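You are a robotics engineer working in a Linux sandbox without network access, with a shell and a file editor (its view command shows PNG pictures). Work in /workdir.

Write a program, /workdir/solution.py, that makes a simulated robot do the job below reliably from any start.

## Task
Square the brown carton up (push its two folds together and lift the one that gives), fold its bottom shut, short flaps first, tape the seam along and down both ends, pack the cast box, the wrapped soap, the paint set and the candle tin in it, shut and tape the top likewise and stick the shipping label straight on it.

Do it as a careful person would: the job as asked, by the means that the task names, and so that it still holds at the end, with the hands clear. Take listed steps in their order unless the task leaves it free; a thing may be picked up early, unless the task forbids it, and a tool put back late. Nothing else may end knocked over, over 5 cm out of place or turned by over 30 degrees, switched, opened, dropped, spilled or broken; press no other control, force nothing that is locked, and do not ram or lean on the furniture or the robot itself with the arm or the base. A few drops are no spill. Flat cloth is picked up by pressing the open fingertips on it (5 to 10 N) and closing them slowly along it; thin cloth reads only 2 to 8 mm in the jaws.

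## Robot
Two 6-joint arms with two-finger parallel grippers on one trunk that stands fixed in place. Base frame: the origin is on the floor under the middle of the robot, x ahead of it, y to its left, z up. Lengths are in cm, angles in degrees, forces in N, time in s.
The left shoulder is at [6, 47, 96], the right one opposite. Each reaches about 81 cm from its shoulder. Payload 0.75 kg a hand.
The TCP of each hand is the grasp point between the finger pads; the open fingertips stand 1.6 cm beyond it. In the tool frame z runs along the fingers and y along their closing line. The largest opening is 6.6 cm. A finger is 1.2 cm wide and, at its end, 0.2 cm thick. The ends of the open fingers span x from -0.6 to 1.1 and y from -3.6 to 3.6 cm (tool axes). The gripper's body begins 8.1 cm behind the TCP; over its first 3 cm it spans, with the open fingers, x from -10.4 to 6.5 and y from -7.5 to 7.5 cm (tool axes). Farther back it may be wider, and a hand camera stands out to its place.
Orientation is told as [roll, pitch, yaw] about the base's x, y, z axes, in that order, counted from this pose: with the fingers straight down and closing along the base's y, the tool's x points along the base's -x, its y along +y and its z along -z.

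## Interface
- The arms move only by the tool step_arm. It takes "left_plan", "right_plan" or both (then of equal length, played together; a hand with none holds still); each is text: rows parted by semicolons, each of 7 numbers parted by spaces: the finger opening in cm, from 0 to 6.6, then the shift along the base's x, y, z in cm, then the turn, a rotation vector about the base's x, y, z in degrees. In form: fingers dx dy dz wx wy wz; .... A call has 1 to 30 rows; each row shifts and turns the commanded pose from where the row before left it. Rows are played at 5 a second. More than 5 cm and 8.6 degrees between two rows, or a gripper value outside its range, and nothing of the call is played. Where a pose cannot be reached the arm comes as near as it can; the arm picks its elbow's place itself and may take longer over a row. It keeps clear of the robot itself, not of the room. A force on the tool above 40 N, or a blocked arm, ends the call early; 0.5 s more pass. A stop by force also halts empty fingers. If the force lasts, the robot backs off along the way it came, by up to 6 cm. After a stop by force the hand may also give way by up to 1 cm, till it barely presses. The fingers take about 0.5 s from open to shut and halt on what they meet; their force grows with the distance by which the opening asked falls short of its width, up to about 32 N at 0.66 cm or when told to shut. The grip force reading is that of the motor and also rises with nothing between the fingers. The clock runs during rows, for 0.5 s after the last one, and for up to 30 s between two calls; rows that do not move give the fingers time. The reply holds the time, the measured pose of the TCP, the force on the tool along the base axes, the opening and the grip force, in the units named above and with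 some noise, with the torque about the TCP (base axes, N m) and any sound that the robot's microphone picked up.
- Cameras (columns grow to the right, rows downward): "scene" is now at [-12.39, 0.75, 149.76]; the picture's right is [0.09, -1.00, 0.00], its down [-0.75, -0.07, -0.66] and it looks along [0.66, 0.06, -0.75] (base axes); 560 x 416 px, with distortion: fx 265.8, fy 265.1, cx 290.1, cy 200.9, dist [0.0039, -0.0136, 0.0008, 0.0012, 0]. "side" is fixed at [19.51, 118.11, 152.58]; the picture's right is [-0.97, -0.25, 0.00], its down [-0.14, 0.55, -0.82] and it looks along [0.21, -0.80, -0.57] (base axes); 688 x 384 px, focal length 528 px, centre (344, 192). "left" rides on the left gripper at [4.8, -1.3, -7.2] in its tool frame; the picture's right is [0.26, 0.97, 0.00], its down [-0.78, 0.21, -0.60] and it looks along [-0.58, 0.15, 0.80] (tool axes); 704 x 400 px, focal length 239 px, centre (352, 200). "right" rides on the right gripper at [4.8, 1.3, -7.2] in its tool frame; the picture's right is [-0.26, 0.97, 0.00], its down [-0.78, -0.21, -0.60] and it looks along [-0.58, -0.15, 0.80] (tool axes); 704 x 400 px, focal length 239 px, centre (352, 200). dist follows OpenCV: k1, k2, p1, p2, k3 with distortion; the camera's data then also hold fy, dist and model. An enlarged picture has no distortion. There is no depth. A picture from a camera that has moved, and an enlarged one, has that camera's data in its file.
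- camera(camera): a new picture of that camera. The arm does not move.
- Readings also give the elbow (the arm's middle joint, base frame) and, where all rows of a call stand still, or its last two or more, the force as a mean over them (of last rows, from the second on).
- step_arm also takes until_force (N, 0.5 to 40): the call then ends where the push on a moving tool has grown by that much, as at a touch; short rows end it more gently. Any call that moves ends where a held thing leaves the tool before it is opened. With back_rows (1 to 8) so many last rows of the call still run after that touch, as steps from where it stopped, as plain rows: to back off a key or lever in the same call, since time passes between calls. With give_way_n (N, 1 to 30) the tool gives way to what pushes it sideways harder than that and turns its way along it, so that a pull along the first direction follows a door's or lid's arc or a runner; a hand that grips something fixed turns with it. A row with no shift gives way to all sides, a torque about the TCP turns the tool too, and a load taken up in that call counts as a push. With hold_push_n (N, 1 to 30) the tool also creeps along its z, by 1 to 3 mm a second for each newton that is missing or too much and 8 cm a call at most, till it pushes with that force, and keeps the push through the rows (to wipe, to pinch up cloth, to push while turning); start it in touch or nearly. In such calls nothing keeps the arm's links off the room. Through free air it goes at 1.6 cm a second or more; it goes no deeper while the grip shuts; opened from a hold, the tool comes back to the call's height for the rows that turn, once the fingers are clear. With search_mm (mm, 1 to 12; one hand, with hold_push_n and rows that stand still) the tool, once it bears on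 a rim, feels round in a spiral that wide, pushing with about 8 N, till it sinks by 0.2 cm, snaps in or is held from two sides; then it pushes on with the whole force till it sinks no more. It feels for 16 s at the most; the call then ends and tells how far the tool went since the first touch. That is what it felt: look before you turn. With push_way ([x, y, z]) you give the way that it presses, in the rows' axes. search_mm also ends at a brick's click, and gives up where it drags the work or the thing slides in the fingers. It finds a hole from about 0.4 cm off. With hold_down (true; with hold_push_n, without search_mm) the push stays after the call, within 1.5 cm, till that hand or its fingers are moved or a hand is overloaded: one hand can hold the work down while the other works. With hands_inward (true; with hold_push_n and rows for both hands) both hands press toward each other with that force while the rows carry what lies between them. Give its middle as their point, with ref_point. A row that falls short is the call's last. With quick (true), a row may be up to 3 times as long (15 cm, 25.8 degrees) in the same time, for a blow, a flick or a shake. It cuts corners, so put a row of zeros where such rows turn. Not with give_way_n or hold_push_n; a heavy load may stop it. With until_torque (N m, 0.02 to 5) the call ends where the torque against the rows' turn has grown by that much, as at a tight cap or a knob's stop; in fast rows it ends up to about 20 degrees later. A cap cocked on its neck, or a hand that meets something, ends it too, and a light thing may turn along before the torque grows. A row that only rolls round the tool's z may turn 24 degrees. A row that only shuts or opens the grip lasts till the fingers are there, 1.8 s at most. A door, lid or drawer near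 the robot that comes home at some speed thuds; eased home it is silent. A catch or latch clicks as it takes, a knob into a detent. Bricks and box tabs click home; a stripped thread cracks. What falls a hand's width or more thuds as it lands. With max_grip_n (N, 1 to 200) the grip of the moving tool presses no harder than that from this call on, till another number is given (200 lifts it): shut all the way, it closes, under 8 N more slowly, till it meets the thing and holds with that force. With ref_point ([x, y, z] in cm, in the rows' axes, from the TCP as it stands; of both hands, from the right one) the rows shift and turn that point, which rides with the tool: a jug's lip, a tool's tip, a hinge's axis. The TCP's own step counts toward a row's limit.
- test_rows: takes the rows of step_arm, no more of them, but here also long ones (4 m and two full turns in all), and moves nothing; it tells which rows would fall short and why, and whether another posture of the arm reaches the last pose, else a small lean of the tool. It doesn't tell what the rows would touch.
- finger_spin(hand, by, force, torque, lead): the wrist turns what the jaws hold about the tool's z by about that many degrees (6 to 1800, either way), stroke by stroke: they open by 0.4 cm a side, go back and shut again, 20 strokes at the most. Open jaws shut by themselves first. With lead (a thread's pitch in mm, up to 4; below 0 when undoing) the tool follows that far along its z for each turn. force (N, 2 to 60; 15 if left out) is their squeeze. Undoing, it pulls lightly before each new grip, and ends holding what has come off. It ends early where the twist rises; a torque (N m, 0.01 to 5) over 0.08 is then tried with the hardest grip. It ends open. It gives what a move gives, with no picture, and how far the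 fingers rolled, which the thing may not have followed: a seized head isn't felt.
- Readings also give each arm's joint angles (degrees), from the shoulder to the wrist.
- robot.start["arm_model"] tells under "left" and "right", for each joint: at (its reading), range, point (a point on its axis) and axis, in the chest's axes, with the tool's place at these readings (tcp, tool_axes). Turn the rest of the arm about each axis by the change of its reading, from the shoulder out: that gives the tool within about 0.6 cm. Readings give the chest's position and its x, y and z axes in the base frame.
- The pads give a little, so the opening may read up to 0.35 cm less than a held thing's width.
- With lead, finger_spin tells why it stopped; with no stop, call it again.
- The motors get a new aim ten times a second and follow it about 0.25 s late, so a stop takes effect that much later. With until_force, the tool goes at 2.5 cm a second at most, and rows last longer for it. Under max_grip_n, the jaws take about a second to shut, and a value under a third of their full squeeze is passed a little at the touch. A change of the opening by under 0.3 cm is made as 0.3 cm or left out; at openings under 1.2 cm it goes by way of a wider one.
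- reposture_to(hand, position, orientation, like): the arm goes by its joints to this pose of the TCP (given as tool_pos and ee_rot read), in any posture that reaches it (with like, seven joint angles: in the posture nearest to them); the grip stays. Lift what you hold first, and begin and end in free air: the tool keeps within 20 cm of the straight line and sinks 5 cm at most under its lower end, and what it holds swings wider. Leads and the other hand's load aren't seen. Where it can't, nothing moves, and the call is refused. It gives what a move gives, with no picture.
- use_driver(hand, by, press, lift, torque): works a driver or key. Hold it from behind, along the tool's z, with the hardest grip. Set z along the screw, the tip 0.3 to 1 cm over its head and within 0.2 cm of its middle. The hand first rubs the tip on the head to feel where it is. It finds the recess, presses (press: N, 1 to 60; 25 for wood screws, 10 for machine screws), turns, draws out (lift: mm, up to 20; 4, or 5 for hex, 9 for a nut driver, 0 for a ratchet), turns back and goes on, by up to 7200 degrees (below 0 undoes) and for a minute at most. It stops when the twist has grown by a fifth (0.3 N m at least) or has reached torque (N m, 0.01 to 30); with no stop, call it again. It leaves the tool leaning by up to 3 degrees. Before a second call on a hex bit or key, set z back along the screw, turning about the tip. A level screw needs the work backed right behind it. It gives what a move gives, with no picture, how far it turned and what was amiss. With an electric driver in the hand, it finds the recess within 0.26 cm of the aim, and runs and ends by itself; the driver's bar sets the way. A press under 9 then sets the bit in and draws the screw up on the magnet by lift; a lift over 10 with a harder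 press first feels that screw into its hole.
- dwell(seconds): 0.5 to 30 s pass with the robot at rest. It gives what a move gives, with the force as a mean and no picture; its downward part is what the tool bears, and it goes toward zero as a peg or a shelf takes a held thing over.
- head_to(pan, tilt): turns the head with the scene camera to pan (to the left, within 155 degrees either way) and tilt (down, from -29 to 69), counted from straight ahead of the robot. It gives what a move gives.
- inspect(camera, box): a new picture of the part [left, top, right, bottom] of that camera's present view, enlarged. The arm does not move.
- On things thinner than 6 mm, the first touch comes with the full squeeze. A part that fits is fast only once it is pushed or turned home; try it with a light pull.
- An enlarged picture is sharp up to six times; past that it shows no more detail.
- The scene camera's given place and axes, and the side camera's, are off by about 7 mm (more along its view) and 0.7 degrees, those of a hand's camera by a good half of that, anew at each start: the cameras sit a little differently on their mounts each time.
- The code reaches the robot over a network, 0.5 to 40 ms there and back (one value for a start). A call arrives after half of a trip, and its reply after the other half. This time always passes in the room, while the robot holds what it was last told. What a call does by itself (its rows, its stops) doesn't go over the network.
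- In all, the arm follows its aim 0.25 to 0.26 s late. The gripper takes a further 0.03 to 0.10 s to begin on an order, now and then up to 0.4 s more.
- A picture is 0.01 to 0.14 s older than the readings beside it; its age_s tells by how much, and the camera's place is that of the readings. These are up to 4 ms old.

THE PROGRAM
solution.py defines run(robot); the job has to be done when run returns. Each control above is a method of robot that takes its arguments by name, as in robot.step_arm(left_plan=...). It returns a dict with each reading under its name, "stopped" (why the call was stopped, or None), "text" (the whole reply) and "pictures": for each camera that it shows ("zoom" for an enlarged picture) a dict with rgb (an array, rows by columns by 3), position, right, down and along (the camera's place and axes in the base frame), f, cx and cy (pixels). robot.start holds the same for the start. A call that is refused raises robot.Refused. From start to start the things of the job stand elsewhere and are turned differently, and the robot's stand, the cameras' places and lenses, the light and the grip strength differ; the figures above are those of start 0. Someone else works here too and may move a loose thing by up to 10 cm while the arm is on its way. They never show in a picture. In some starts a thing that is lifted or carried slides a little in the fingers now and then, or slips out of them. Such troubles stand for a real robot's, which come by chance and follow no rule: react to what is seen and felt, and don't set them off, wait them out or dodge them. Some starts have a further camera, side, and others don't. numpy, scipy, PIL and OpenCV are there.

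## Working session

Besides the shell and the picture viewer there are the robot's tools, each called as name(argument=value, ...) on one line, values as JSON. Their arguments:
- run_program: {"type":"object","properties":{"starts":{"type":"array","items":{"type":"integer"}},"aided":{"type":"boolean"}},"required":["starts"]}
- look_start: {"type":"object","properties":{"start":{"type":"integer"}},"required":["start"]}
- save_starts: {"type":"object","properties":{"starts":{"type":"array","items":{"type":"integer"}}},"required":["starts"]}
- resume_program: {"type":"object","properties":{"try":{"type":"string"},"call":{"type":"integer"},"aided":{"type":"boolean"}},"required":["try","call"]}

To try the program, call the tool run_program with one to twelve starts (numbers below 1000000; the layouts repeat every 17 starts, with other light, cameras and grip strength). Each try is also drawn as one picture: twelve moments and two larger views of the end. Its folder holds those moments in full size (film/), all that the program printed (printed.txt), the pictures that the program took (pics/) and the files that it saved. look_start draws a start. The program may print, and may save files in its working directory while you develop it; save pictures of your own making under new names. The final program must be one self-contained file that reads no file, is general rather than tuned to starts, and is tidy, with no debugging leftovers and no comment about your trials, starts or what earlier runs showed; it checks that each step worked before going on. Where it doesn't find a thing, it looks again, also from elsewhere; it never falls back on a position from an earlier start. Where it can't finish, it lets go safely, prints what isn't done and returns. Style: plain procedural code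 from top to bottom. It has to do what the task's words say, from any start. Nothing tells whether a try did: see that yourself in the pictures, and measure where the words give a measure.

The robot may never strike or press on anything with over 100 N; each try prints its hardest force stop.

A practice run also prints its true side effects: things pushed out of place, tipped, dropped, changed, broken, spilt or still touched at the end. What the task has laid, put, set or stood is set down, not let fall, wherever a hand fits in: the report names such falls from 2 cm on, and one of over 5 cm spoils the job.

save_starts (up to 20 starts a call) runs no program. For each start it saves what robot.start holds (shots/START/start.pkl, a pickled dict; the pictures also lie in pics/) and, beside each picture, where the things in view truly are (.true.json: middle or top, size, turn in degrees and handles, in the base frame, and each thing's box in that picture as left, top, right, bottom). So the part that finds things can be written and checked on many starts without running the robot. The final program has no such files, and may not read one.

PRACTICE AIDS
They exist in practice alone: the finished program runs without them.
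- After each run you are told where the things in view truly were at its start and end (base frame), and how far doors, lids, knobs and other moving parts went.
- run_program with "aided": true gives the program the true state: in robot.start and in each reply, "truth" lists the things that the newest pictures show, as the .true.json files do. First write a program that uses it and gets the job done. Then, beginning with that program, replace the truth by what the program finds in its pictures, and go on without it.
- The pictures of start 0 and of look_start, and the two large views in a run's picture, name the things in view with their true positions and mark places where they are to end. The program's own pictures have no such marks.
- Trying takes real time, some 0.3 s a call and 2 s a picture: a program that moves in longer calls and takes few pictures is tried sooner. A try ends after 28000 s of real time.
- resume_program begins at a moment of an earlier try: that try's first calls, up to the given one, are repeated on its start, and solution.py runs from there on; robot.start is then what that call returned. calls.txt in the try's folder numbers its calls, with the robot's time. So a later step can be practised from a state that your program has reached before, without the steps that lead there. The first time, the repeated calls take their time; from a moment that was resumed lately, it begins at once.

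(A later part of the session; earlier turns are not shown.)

View /workdir/v/a.png

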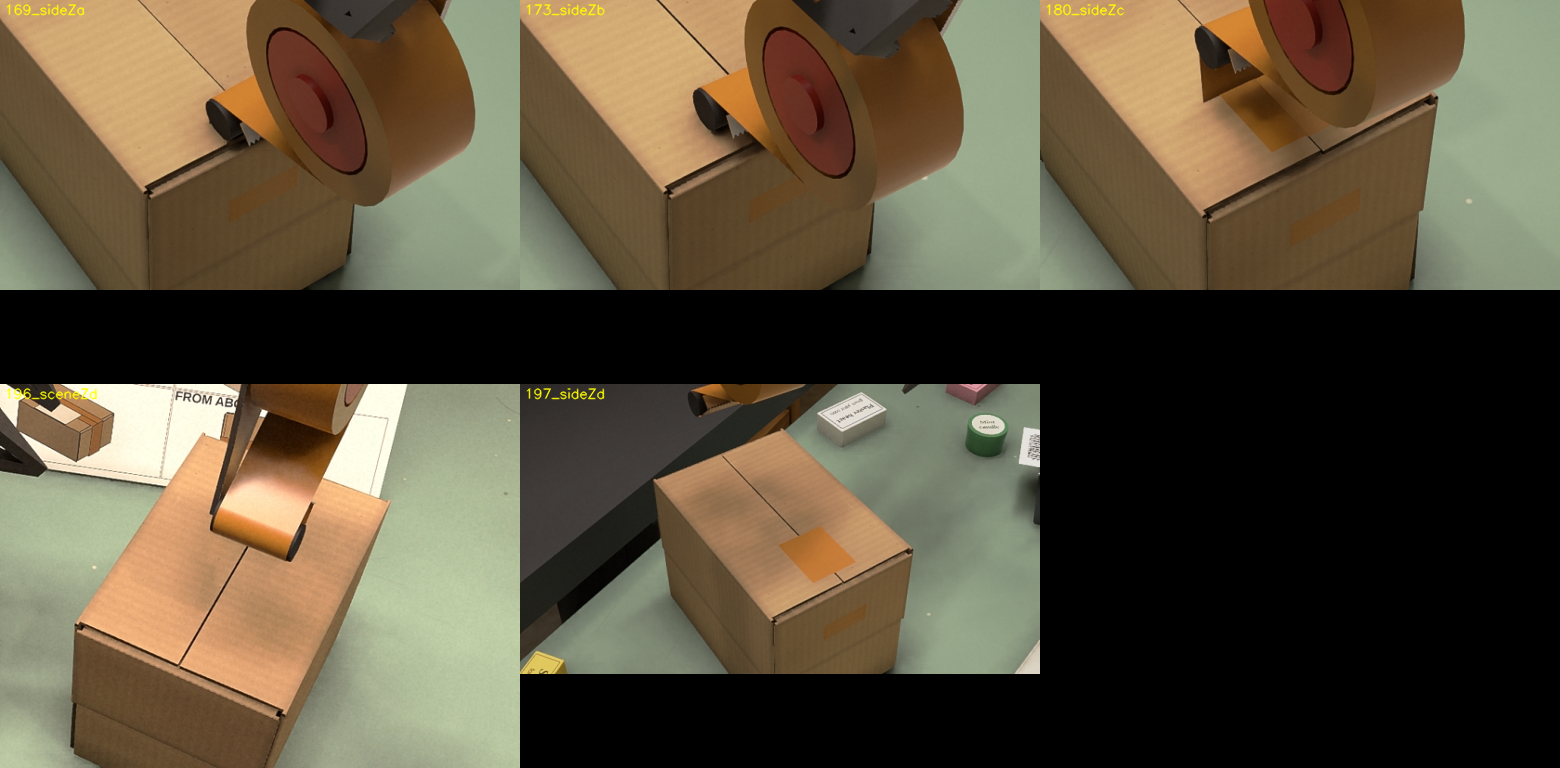

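```bash
cd /workdir; ls; ls runs | tail -50; cat show
```

```text
dev
mont.py
pics
runs
shots
show
solution.py
start0
v
002_start5
003_start5
004_start5
005_start5
006_start5
007_start5
008_start5
009_start5
010_start5
011_start5
012_start11
013_start11
014_start5
015_start5
016_start5
017_start11
018_start11
019_start11
020_start11
021_start11
022_start11
023_start11
024_start11
025_start11
026_start11
027_start11
028_start11
029_start11
030_start11
031_start11
032_start11
033_start11
034_start11
035_start11
036_start11
037_start11
038_start11
#!/bin/bash
# show [cols] [width]: log + montage of the newest run
cd /workdir; R=$(ls -d runs/* | sort -V | tail -1); echo $R; cat $R/log.txt 2>/dev/null; grep -A30 Traceback $R/printed.txt
F=$(ls $R/my/*${3}*.png 2>/dev/null); [ -n "$F" ] && python3 mont.py v/a.png ${1:-4} ${2:-480} $F; tail -1 $R/calls.txt; date +%H:%M
```

```bash
cd /workdir; cat dev/lib.py; cat dev/kin.py
```

```text
import numpy as np, pickle, cv2, os, json, time
from kin import *
np.set_printoptions(precision=2,suppress=True,linewidth=170)
H=('left','right')
class G: pass
g=G()
def log(*a):
    with open('log.txt','a') as f: print(*a,file=f)
def init(robot,state=None):
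    g.robot=robot; g.r=robot.start; g.n=0; g.hist=[]; g.truth={}
    g.cmd={h:pose(h) for h in H}; g.w={h:6.6 if g.r[h+'_width']>6.4 else 0. for h in H}
    if state:
        run,n=state; S=pickle.load(open(f'/workdir/runs/{run}/hist.pkl','rb'))
        e=[e for e in S if e['n']<=n][-1]; g.cmd=e['cmd']; g.w=e['w']; g.n=n; g.hist=[e for e in S if e['n']<=n]
    note(g.r)
def note(r):
    for t in r.get('truth',[]): g.truth[t['name']]=dict(t,t=r.get('clock',g.r['clock']))
def call(name,**kw):
    r=getattr(g.robot,name)(**kw)
    if name!='test_rows': g.n+=1
    note(r)
    if 'left_tool_pos' in r: g.r=r
    g.hist.append(dict(n=g.n,name=name,kw=kw,r={k:v for k,v in r.items() if k!='pictures'},cmd=dict(g.cmd),w=dict(g.w)))
    return r
def save():
    pickle.dump(g.hist,open('hist.pkl','wb'))
def pose(h): return np.array(g.r[h+'_tool_pos'],float),rpy(g.r[h+'_ee_rot'])
def force(h): return np.array(g.r[h+'_force'],float)
def interp(a,b,t): return a[0]+(b[0]-a[0])*t, rv(vr(b[1]@a[1].T)*t)@a[1]
def nsteps(a,b,cm,deg): return max(1,int(np.ceil(max(np.linalg.norm(b[0]-a[0])/cm,np.linalg.norm(vr(b[1]@a[1].T))/deg)-1e-6)))
def play(paths,widths=None,**kw):
    """paths: hand -> list of absolute (p,R), one per row"""
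    n=max(len(v) for v in paths.values())
    for h in paths: paths[h]=list(paths[h])+[paths[h][-1]]*(n-len(paths[h]))
    for h,w in (widths or {}).items(): g.w[h]=w
    k=int(np.ceil(n/30)); m=int(np.ceil(n/k))
    for i in range(0,n,m):
        plans={}
        for h,path in paths.items():
            rows=[];p,R=g.cmd[h]
            for p2,R2 in path[i:i+m]:
                d=np.round(p2-p,3); w=np.round(vr(R2@R.T),3); p=p+d; R=rv(w)@R
                rows.append(' '.join('%.3f'%v for v in (g.w[h],*d,*w)))
            plans[h+'_plan']='; '.join(rows); g.cmd[h]=(p,R)
        r=call('step_arm',**plans,**kw)
        extra=[l for l in r['text'].split('\n') if not l.startswith(('left_','right_','clock','chest','head','left joints','right joints','stops so far','stopped in'))]
        if r['stopped'] or extra: log('   !',g.n,(r['stopped'] or '')[:95],extra or '')
        if r['stopped']:
            for h in paths: g.cmd[h]=aim(h)
            g.hist[-1]['cmd']=dict(g.cmd)
            return r
    return r
KP=None
def aim(h):
    if KP is None: return pose(h)
    q=q6(g.r,h); tau=jac(h,q).T@np.r_[g.r[h+'_force'],g.r[h+'_torque']]
    p,R=pose(h); d=jac(h,q)@(-tau/KP)
    return p+d[:3]*100, rv(np.degrees(d[3:]))@R
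def go(left=None,right=None,cm=3.,deg=7.,widths=None,**kw):
    """straight lines through waypoints (p,R); R None keeps it"""
    W={h:([v] if isinstance(v,tuple) else list(v)) for h,v in (('left',left),('right',right)) if v is not None}
    n=max(len(v) for v in W.values()); paths={h:[] for h in W}; cur={h:g.cmd[h] for h in W}
    for i in range(n):
        nxt={}
        for h in W:
            p,R=W[h][min(i,len(W[h])-1)]
            nxt[h]=(cur[h][0] if p is None else np.array(p,float),cur[h][1] if R is None else R)
        k=max(nsteps(cur[h],nxt[h],cm,deg) for h in W)
        for h in W: paths[h]+=[interp(cur[h],nxt[h],(j+1)/k) for j in range(k)]
        cur=nxt
    return play(paths,widths,**kw)
def by(h,d,**kw): return go(**{h:(g.cmd[h][0]+np.array(d,float),None)},**kw)
def grip(h,w,rows=1,**kw): return play({h:[g.cmd[h]]*rows},{h:w},**kw)
def repose(h,p,R,flip=False):
    q=ik(h,p,R,flip)
    r=call('reposture_to',hand=h,position=[float(v) for v in p],orientation=[float(v) for v in to_rpy(R)],like=[float(v) for v in np.insert(q,2,0)])
    g.cmd[h]=(np.array(p,float),R); g.hist[-1]['cmd']=dict(g.cmd)
    if r['stopped']: log('   !',r['stopped'])
    return r
def st(tag,hs=H,full=False):
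    for h in hs:
        p,R=pose(h)
        log(f"{g.n:3d} {tag:8s} {h[0]} tip",(p+R@TIP).round(1),'err',(p-g.cmd[h][0]).round(1),'F',force(h).round(0),'w',g.r[h+'_width'],*(['rerr',vr(R@g.cmd[h][1].T).round(1),'T',np.array(g.r[h+'_torque']),'q',q6(g.r,h).round(0)] if full else []))
def proj(c,P):
    d=np.atleast_2d(P)-c['position']; z=d@c['along']; x=d@c['right']/z; y=d@c['down']/z
    if 'dist' in c:
        k1,k2,p1,p2,k3=c['dist']; r2=x*x+y*y; k=1+k1*r2+k2*r2**2+k3*r2**3
        x,y=x*k+2*p1*x*y+p2*(r2+2*x*x),y*k+p1*(r2+2*y*y)+2*p2*x*y
    return np.column_stack([c['cx']+c['f']*x,c['cy']+c.get('fy',c['f'])*y])
def keep(c,name):
    os.makedirs('my',exist_ok=True); b=f'my/{g.n:03d}_{name}'
    cv2.imwrite(b+'.png',c['rgb'][:,:,::-1]); pickle.dump(dict({k:v for k,v in c.items() if k!='rgb'},r={k:v for k,v in g.r.items() if k!='pictures'},truth=dict(g.truth)),open(b+'.pkl','wb'))
def cam(name,tag=''):
    c=call('camera',camera=name)['pictures'][name]; g.__dict__['c_'+name]=c; keep(c,name+tag); return c
def zoom(name,P,rad,tag=''):
    c=g.__dict__.get('c_'+name) if name in('scene','side') else None
    if c is None: c=g.robot.start['pictures'].get(name) if name in('scene','side') else None
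    if c is None: c=cam(name)
    g.__dict__['c_'+name]=c
    u,v=proj(c,np.array(P,float))[0]; Hh,Ww=c['rgb'].shape[:2]
    b=min(c['f']*rad/((np.array(P)-c['position'])@c['along']),Hh/2-1); a=b*Ww/Hh
    u=np.clip(u,a,Ww-a); v=np.clip(v,b,Hh-b)
    z=call('inspect',camera=name,box=[int(u-a),int(v-b),int(u+a),int(v+b)])['pictures']['zoom']; keep(z,name+'Z'+tag); return z
def carton(tag=''):
    T=g.truth; now=g.r['clock']; s=[]
    for n,t in T.items():
        if n.startswith('brown carton ') and 'now' in t and t['t']>=now-0.6:
            s.append(''.join(w[0] if w!='back' else 'k' for w in n.split()[2:])+'=%.0f'%t['now'])
    b=T.get('brown carton')
    log(f'{g.n:3d} {tag:8s}',' '.join(sorted(s,key=lambda x:(x[1],x[0]))),'| body',(b['centre'],b['yaw'],b['tilt']) if b and b['t']>=now-0.6 else None)
TIP=np.array([0.25,0,1.6])
def at(P,R,off=TIP): return (np.array(P,float)-R@off,R)
def tip(h,off=TIP): p,R=pose(h); return p+R@off
def ctip(h,off=TIP): p,R=g.cmd[h]; return p+R@off
def lean(az,el,roll=0):
    """fingers point to azimuth az, el degrees below level; hand camera underneath at roll 0"""
    return rz(az)@ry(el-90)@R0@rz(roll)
def look(tag,P=None,rad=22):
    if P is not None: zoom('scene',P,rad,tag); zoom('side',P,rad,tag)
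    else: cam('scene',tag); cam('side',tag)
    carton(tag)
def touch(h,d,n=4,cm=0.3,**kw):
    r=by(h,d,cm=cm,until_force=n,**kw); return bool(r['stopped'])
def settle(hs,n=1):
    for _ in range(n):
        tg={h:g.cmd[h] for h in hs}
        play({h:[(2*tg[h][0]-pose(h)[0],tg[h][1])] for h in hs})
def frame0():
    t=g.truth['brown carton inside']; a=t['yaw']+90; Rc=rz(a); c=np.array(t['top'],float)+Rc@[4.2,0,0]; c[2]=74
    return c,a,Rc
def loadpic(b):
    if b.endswith('.png'): b=b[:-4]
    c=pickle.load(open(b+'.pkl','rb')) if os.path.exists(b+'.pkl') else {k:(np.array(v) if isinstance(v,list) else v) for k,v in json.load(open(b+'.json')).items()}
    c['rgb']=cv2.imread(b+'.png')[:,:,::-1].copy(); return c
def ray(c,uv):
    uv=np.atleast_2d(uv).astype(float); xy=(uv-[c['cx'],c['cy']])/[c['f'],c.get('fy',c['f'])]
    if 'dist' in c: xy=cv2.undistortPoints(xy[:,None],np.eye(3),np.array(c['dist'],float))[:,0]
    return xy[:,:1]*c['right']+xy[:,1:]*c['down']+c['along']
def onz(c,uv,z):
    d=ray(c,uv); return c['position']+d*((z-c['position'][2])/d[:,2])[:,None]
def thing(n):
    t=g.truth.get(n); log(f'{g.n:3d}',n,t and (t['centre'],t['yaw'],t['tilt'],t.get('handles'),t['foot_top_z'],'age %.1f'%(g.r['clock']-t['t'])))
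def fine(h,P,n=2):
    """bring the measured TCP to P"""
    for _ in range(n):
        e=np.array(P)-pose(h)[0]
        if np.abs(e).max()>0.15: by(h,e)
from scipy.optimize import least_squares
GH=np.array([-9.36,-1.66,0]); ROL=np.array([14.15,-5.05,0.1])
def gunpose(R_guess):
    t=g.truth['red tape gun']; c=np.array(t['centre'],float); hd=np.array(t['handles'][0],float)-c
    def f(w):
        R=rv(w)@R_guess; A=np.abs(R[2])@[15.35,6.25,2.9]
        return np.r_[(R@GH-hd)/0.06,(np.degrees(np.arccos(np.clip(R[2,2],-1,1)))-t['tilt'])/0.4,(A-(t['foot_top_z'][1]-t['foot_top_z'][0])/2)/0.15,w/30]
    return c,rv(least_squares(f,np.zeros(3)).x)@R_guess
def gun(tag,h='right',pic=True):
    if pic: cam('scene',tag)
    p,R=pose(h); c,Rg=gunpose(R@g.Rrel); g.Rrel=R.T@Rg; g.prel=R.T@(c-p)
    log(f'{g.n:3d} {tag:7s} roller',(c+Rg@ROL).round(1),'gx',Rg[:,0].round(2),'rel',vr(g.Rrel@R0).round(0),(g.Rrel.T@-g.prel).round(1),'err',(p-g.cmd[h][0]).round(1),'F',force(h).round(0),'T',np.array(g.r[h+'_torque']),'w',g.r[h+'_width'])
    return c,Rg
def gunR(az,lean):
    """gun travelling toward azimuth az, handle leaning forward by lean"""
    return rz(az)@ry(lean)@np.column_stack([[0,0,-1],[-1,0,0],[0,1,0]])
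def gunat(P,Rg):
    R=Rg@g.Rrel.T; return (np.array(P,float)-Rg@ROL-R@g.prel,R)

# ---- motion layer v2: backlash compensation, re-anchoring in free air
PLAY=np.array([0.2,0.82,0.5,0,0,0])
def init(robot,state=None):
    g.robot=robot; g.r=robot.start; g.n=0; g.hist=[]; g.truth={}
    g.cmd={h:pose(h) for h in H}; g.aim=dict(g.cmd); g.lag={h:np.zeros(6) for h in H}; g.w={h:6.6 if g.r[h+'_width']>6.4 else 0. for h in H}; g.keep={}
    if state:
        run,n=state; S=pickle.load(open(f'/workdir/runs/{run}/hist.pkl','rb'))
        g.hist=[e for e in S if e['n']<=n]; e=g.hist[-1]; g.cmd=dict(e['cmd']); g.w=dict(e['w']); g.n=n
        g.aim=dict(e.get('aim',e['cmd'])); g.lag=dict(e.get('lag',g.lag)); g.keep=dict(e.get('keep',{}))
        for e in g.hist: note(e['r'])
        for k,v in g.keep.items(): setattr(g,k,v)
    note(g.r)
def stamp(): g.hist[-1].update(cmd=dict(g.cmd),aim=dict(g.aim),lag=dict(g.lag),w=dict(g.w),keep={k:getattr(g,k) for k in ('Rrel','prel','K') if hasattr(g,k)})
_call=call
def call(name,**kw):
    if g.hist: stamp()
    r=_call(name,**kw); stamp(); return r
def anchor(h):
    g.cmd[h]=pose(h); q=ik(h,*g.cmd[h]); g.aim[h]=g.cmd[h] if q is None else fk(h,q+g.lag[h])
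def play(paths,widths=None,**kw):
    n=max(len(v) for v in paths.values())
    for h in paths: paths[h]=list(paths[h])+[paths[h][-1]]*(n-len(paths[h]))
    for h,w in (widths or {}).items(): g.w[h]=w
    k=int(np.ceil(n/30)); m=int(np.ceil(n/k))
    for i in range(0,n,m):
        plans={}; new={}
        for h,path in paths.items():
            rows=[];p,R=g.aim[h]; q0=ik(h,*g.cmd[h]); lag=g.lag[h]
            for P in path[i:i+m]:
                q=ik(h,*P)
                if q is None: log('   ?? no ik',h,P[0]); p2,R2=P
                else:
                    if q0 is not None: lag=np.clip(lag+np.clip(8*(q-q0),-PLAY,PLAY),-PLAY,PLAY)
                    p2,R2=fk(h,q+lag)
                q0=q
                d=np.round(p2-p,3); w=np.round(vr(R2@R.T),3); p=p+d; R=rv(w)@R
                rows.append(' '.join('%.3f'%v for v in (g.w[h],*d,*w)))
            plans[h+'_plan']='; '.join(rows); new[h]=(P,(p,R),lag)
        r=call('step_arm',**plans,**kw)
        for h in new: g.cmd[h],g.aim[h],g.lag[h]=new[h]
        extra=[l[:170] for l in r['text'].split('\n') if not l.startswith(('left_','right_','clock','chest','head','left joints','right joints','stops so far','stopped in'))]
        if r['stopped'] or extra: log('   !',g.n,(r['stopped'] or '')[:80],extra or '')
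        if r['stopped']:
            for h in paths: g.lag[h]=np.zeros(6); anchor(h)
            stamp(); return r
        stamp()
    return r
_go=go
def go(left=None,right=None,cm=3.,deg=6.,free=True,**kw):
    for h,v in (('left',left),('right',right)):
        if v is not None and (free is True or free==h): anchor(h)
    return _go(left,right,cm=cm,deg=deg,**kw)
def push(**kw): return go(free=False,**kw)
def by(h,d,**kw): return go(**{h:(g.cmd[h][0]+np.array(d,float),g.cmd[h][1])},free=False,**kw)
def cpose():
    """carton frame from truth: origin mid of tube, columns: long axis (to left wall), front->back, bottom->top"""
    T=g.truth; t=T['brown carton inside']; b=T['brown carton']
    return b['centre'],b['yaw'],b['tilt'],t['top']
def cframe():
    """upright or upside-down carton from truth: centre of the walls, azimuth of the left wall's outward normal"""
    T=g.truth; t=T['brown carton inside']; b=T['brown carton']; f=np.array(b['centre'],float); d=np.array(t['top'][:2])-f[:2]
    yaw=b['yaw']; n=np.array([np.cos(np.radians(yaw+90)),np.sin(np.radians(yaw+90))]); n*=np.sign(n@d)
    c=np.r_[f[:2]+7.65*n,f[2]]; log('   frame',c,yaw,b['tilt']); return c,yaw
def repose(h,p,R,flip=False):
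    q=ik(h,p,R,flip)
    r=call('reposture_to',hand=h,position=[float(v) for v in p],orientation=[float(v) for v in to_rpy(R)],like=[float(v) for v in np.insert(q,2,0)])
    g.lag[h]=np.zeros(6); anchor(h); stamp()
    if r['stopped']: log('   !',r['stopped'])
    return r
def swing(h,P,step=6,**kw):
    anchor(h); q0=q6(g.r,h); q1=ik(h,*P); n=int(np.ceil(np.abs(q1-q0).max()/step*1.5))
    W=[fk(h,q0+(q1-q0)*t) for t in np.linspace(0,1,n+1)[1:]]
    return go(**{h:W},cm=3.5,deg=6.5,**kw)
import numpy as np
from scipy.spatial.transform import Rotation as Rot
SH={'left':np.array([6.,47,96]),'right':np.array([6.,-47,96])}
SG={'left':-1.,'right':1.}
LIM=np.array([[-175,175],[-104,70],[2,178],[-175,175],[-105,126],[-175,175.]])
R0=np.diag([-1.,1,-1])
def rx(a): a=np.radians(a);c,s=np.cos(a),np.sin(a);return np.array([[1,0,0],[0,c,-s],[0,s,c]])
def ry(a): a=np.radians(a);c,s=np.cos(a),np.sin(a);return np.array([[c,0,s],[0,1,0],[-s,0,c]])
def rz(a): a=np.radians(a);c,s=np.cos(a),np.sin(a);return np.array([[c,-s,0],[s,c,0],[0,0,1]])
def rv(v): return Rot.from_rotvec(np.radians(v)).as_matrix()
def vr(R): return np.degrees(Rot.from_matrix(R).as_rotvec())
def rpy(e): return rz(e[2])@ry(e[1])@rx(e[0])@R0
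def to_rpy(R): return Rot.from_matrix(R@R0.T).as_euler('xyz',degrees=True)
UA=np.array([5.955,0,30.0]); FA=30.0; HA=19.98
def fk(h,q,full=False):
    s=SG[h]; R1=rz(s*q[0]); R2=R1@ry(q[1]); e=SH[h]+R2@UA; R3=R2@ry(q[2]); w=e+R3[:,2]*FA
    R4=R3@rz(s*q[3]); R5=R4@ry(q[4]); R6=R5@rz(s*q[5]); p=w+R6[:,2]*HA
    if not full: return p,R6
    ax=np.array([[0,0,s],R1[:,1],R1[:,1],s*R3[:,2],R4[:,1],s*R6[:,2]]); pt=np.array([SH[h],SH[h],e,w,w,w])
    return p,R6,ax,pt
def jac(h,q):
    p,R,ax,pt=fk(h,q,True)
    return np.vstack([np.cross(ax,(p-pt)/100).T,ax.T])
def ik(h,p,R,flip=False):
    s=SG[h]; w=np.asarray(p)-R[:,2]*HA-SH[h]; a=np.degrees(np.arctan2(w[1],w[0])); r=np.hypot(w[0],w[1]); d=np.hypot(r,w[2]); L=np.linalg.norm(UA)
    c=(d*d-L*L-FA*FA)/(2*L*FA)
    if abs(c)>1: return None
    b=np.arccos(c); up=np.degrees(np.arctan2(r,w[2])-np.arctan2(FA*np.sin(b),L+FA*np.cos(b))); off=np.degrees(np.arctan2(UA[0],UA[2]))
    q2=up-off; q3=np.degrees(b)+off
    M=(rz(a)@ry(q2+q3)).T@R
    q5=np.degrees(np.arccos(np.clip(M[2,2],-1,1))); q4=np.degrees(np.arctan2(M[1,2],M[0,2])); q6=np.degrees(np.arctan2(M[2,1],-M[2,0]))
    if flip: q5=-q5; q4=(q4+360)%360-180; q6=(q6+360)%360-180
    return np.array([s*a,q2,q3,s*q4,q5,s*q6])
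def margin(q): return -1 if q is None else float(np.min(np.minimum(q-LIM[:,0],LIM[:,1]-q)))
def tool(z,y):
    z=np.array(z,float);z/=np.linalg.norm(z);y=np.array(y,float);y-=z*(y@z);y/=np.linalg.norm(y)
    return np.column_stack([np.cross(y,z),y,z])
def q6(r,h): return np.delete(np.array(r[h+'_joint angles'],float),2)
```

```bash
cd /workdir; for r in 012 013 020 023 025; do echo "#### $r"; cat runs/${r}_*/solution.py; done
```

```text
#### 012
import sys; sys.path.insert(0,'/workdir/dev')
from lib import *
def run(robot):
    init(robot)
    try: main()
    finally: save()
def main():
    c,a,Rc=frame0(); W=lambda x,y,z: c+Rc@[x,y,z]
    RL=lean(a-90,39); RR=lean(a+90,47); X=0.6
    go(left=at(W(X,13,12),RL),right=at(W(X,-28,12),RR))
    go(left=at(W(X,13,2),RL),right=at(W(X,-28,2),RR)); st('a')
    C=W(0,-3,6)
    for h in H:
        touch(h,[0,0,-4],14); st('dn',[h])
    cam('scene')
    zl=tip('left')[2]-74; zr=tip('right')[2]-74
    go(left=at(W(X,10.4,zl-0.4),RL),right=at(W(X,-25.1,zr-0.3),RR),cm=0.3); st('in'); carton()
    def arc(t,r): return at(W(X,-11.3-r*np.cos(np.radians(t)),zr-0.3+r*np.sin(np.radians(t))),RR)
    t0=0
    for T in (20,70,85,90,95,100,105,115):
        go(right=[arc(t,13.7) for t in range(t0+5,T+1,5)],cm=0.7); st('arc%d'%T,H if T>85 else ['right']); carton(); t0=T
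        if T in (90,115): look('',C); cam('scene')
#### 013
import sys; sys.path.insert(0,'/workdir/dev')
from lib import *
def run(robot):
    init(robot,('012_start11',20))
    try: main()
    finally: save()
def main():
    RR=g.cmd['right'][1]; X=38.0; C=[36,8,80]
    def arc(t,r): return at([X,-5.7-r*np.cos(np.radians(t)),74.2+r*np.sin(np.radians(t))],RR)
    go(right=arc(115,13.3),cm=0.3); st('p'); carton()
    go(left=[(g.cmd['left'][0]+[0,3,1],None),(g.cmd['left'][0]+[0,10,7],None),(g.cmd['left'][0]+[0,15,20],None)],cm=1); st('loff',['right']); carton()
    for T in (125,135,145,155):
        go(right=[arc(t,13.5) for t in (T-5,T)],cm=0.7); st('arc%d'%T,['right']); carton()
    look('',C); cam('scene')
    for T in (145,135,125,115,105,95,85):
        go(right=[arc(t,15.2) for t in (T+5,T)],cm=0.7); st('arc%d'%T,['right']); carton()
    by('right',[0,-6,2],cm=0.7); carton(); call('dwell',seconds=10); carton()
    look('',C); cam('scene')
#### 020
import sys; sys.path.insert(0,'/workdir/dev')
from lib import *
def run(robot):
    init(robot,('013_start11',42))
    try: main()
    finally: save()
def hands(P,a,el,d=11.1):
    R=lean(a,el); return dict(left=at(P+rz(a)@[0,d,0],R),right=at(P+rz(a)@[0,-d,0],R))
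def main():
    C=np.array([37.6,9.2,81.85]); a=1; e0=36
    P=C+rz(a)@[-9.2,0,1.8]; back=-lean(a,e0)[:,2]
    go(left=([30,32,102],None),right=([30,-12,102],None),widths=dict(left=3.5,right=3.5))
    go(**hands(P+back*5+[0,0,10],a,e0)); go(**hands(P+back*5,a,e0))
    go(**hands(P,a,e0),cm=1); st('b')
    play({h:[g.cmd[h]]*2 for h in H},dict(left=0,right=0),max_grip_n=12)
    P1=np.array([35,0,97.5])
    W=[hands(P+(P1-P)*t+[0,0,7*np.sin(np.pi*t**0.8)],a,e0+88*t) for t in np.linspace(0.05,1,20)]
    push(**{h:[w[h] for w in W] for h in H},cm=1.5,deg=4); st('t',full=True); cam('scene'); carton()
    push(**hands(P1-[0,0,2.2],a,e0+88),cm=0.5); st('dn'); carton()
    play({h:[g.cmd[h]]*2 for h in H},dict(left=3,right=3),max_grip_n=200)
    go(**hands(P1+[0,0,4],a,100),cm=1); look('e',P1-[0,0,9])
    c,yaw=cframe()
    Rc=rz(yaw+90); G=c+Rc@[-7.65,0,0]; G[2]=95.5
    go(left=([30,35,108],lean(0,70)),right=[(g.cmd['right'][0]+[0,0,3],None),at(G+[0,0,8],lean(yaw+90-90,90))]); st('pre',full=True)
    go(right=at(G,lean(yaw,90)),cm=1); grip('right',0,2); st('g',['right']); cam('scene'); carton()
    c1=np.array([39,-8,0.]); W=[]
    for t in np.linspace(0.05,1,20):
        A=yaw+90+t*(75-yaw-90); p=c+(c1-c)*t+rz(A)@[-7.65,0,0]; p[2]=95.6; W.append(at(p,lean(A-90,90)))
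    push(right=W,cm=1,deg=4); st('yaw',['right'],1); carton()
    grip('right',3,2); by('right',[0,0,6]); look('y',[39,-8,88]); cframe()
#### 023
import sys; sys.path.insert(0,'/workdir/dev')
from lib import *
def run(robot):
    init(robot,('021_start11',85))
    try: main()
    finally: save()
def main():
    c=np.array([38.2,-8.1,0]); A=160; Rc=rz(A); W=lambda u,v,z:c+Rc@[u,v,z]
    RL=lean(A+90,76); RR=lean(A-90,76)
    def hands(u,z): return dict(left=at(W(u,1.5,z),RL),right=at(W(-u,-1.5,z),RR))
    go(**hands(9.5,97),widths=dict(left=6.6,right=6.6)); cam('scene'); carton()
    go(**hands(9.0,90),cm=1); st('a'); carton()
    go(**hands(9.0,87.5),cm=1); st('b'); carton()
    for w,u in ((4.5,9.5),(3,10.2),(2,10.6),(1,10.7)):
        push(**hands(u,87.5),widths=dict(left=w,right=w),max_grip_n=20); call('dwell',seconds=0.5); st('w'); carton()
    look('f',W(0,0,92),16)
    def release():
        push(**hands(9,87.5),widths=dict(left=6.6,right=6.6),cm=0.5); go(**hands(9,96),cm=1.5); cam('scene'); carton('rel')
    release(); call('dwell',seconds=10); carton('10s')
    go(**hands(9.0,87.5),cm=1); push(**hands(10.7,87.5),widths=dict(left=1,right=1),cm=0.5); carton(); call('dwell',seconds=10); carton(); release()
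    look('e',W(0,0,92),16); cframe()
#### 025
import sys; sys.path.insert(0,'/workdir/dev')
from lib import *
def run(robot):
    init(robot,('023_start11',112))
    try: main()
    finally: save()
def main():
    c=np.array([38.2,-8.3,0]); A=158; Rc=rz(A); W=lambda u,v,z:c+Rc@[u,-v,z]   # v to the left
    RL=lean(A+90,45); RR=lean(A-90,45); Z=91.2
    def arc(t,r=6.0):
        s,k=np.sin(np.radians(t)),np.cos(np.radians(t)); o=0.2+0.85*abs(np.sin(np.radians(t-45)))
        return 7.65-r*s+o*k, Z+r*k+o*s
    def hands(t):
        v,z=arc(t); return dict(left=at(W(0,v,z),RL),right=at(W(0,-v,z),RR))
    go(left=at(W(9,1.5,101),g.cmd['left'][1]),right=at(W(-9,-1.5,101),g.cmd['right'][1]))
    go(left=[at(W(5,6,104),lean(A+90,60)),at(W(0,13,104),RL)],right=[at(W(-5,-6,104),lean(A-90,60)),at(W(0,-13,104),RR)],widths=dict(left=6.6,right=6.6))
    go(**hands(-25),cm=1.5,max_grip_n=200); st('pre'); cam('scene'); carton()
    t0=-25
    for T in (15,45,75,95,105):
        P=[hands(t) for t in range(t0+10,T+1,10)]; t0=T
        push(**{h:[p[h] for p in P] for h in H},cm=0.7); st('t%d'%T); carton()
    look('f',W(0,0,92),16)
    by('right',[0,0,-0.3]); st('pr'); carton()
    push(left=[hands(t)['left'] for t in range(90,-1,-10)],cm=1); st('off'); cam('scene'); carton(); cframe()
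    RH=lean(A+180,55); w=3.2
    go(left=[at(W(2,12,102),RL),at(W(7.5,7,102),RH)],widths=dict(left=w))
    def hold(t):
        v,z=arc(t); return at(W(7.5,v-w/2,z),RH)
    go(left=hold(10),cm=1); st('h',['left'],1); cam('scene'); carton()
    t0=10
    for T in (50,80,100,110):
        push(left=[hold(t) for t in range(t0+10,T+1,10)],cm=0.7); t0=T; st('t%d'%T); carton()
    look('h',W(0,0,92),16)
    go(right=at(W(0,-8,Z+7),RR),cm=1); st('off'); look('e',W(0,0,92),16); cframe()
```

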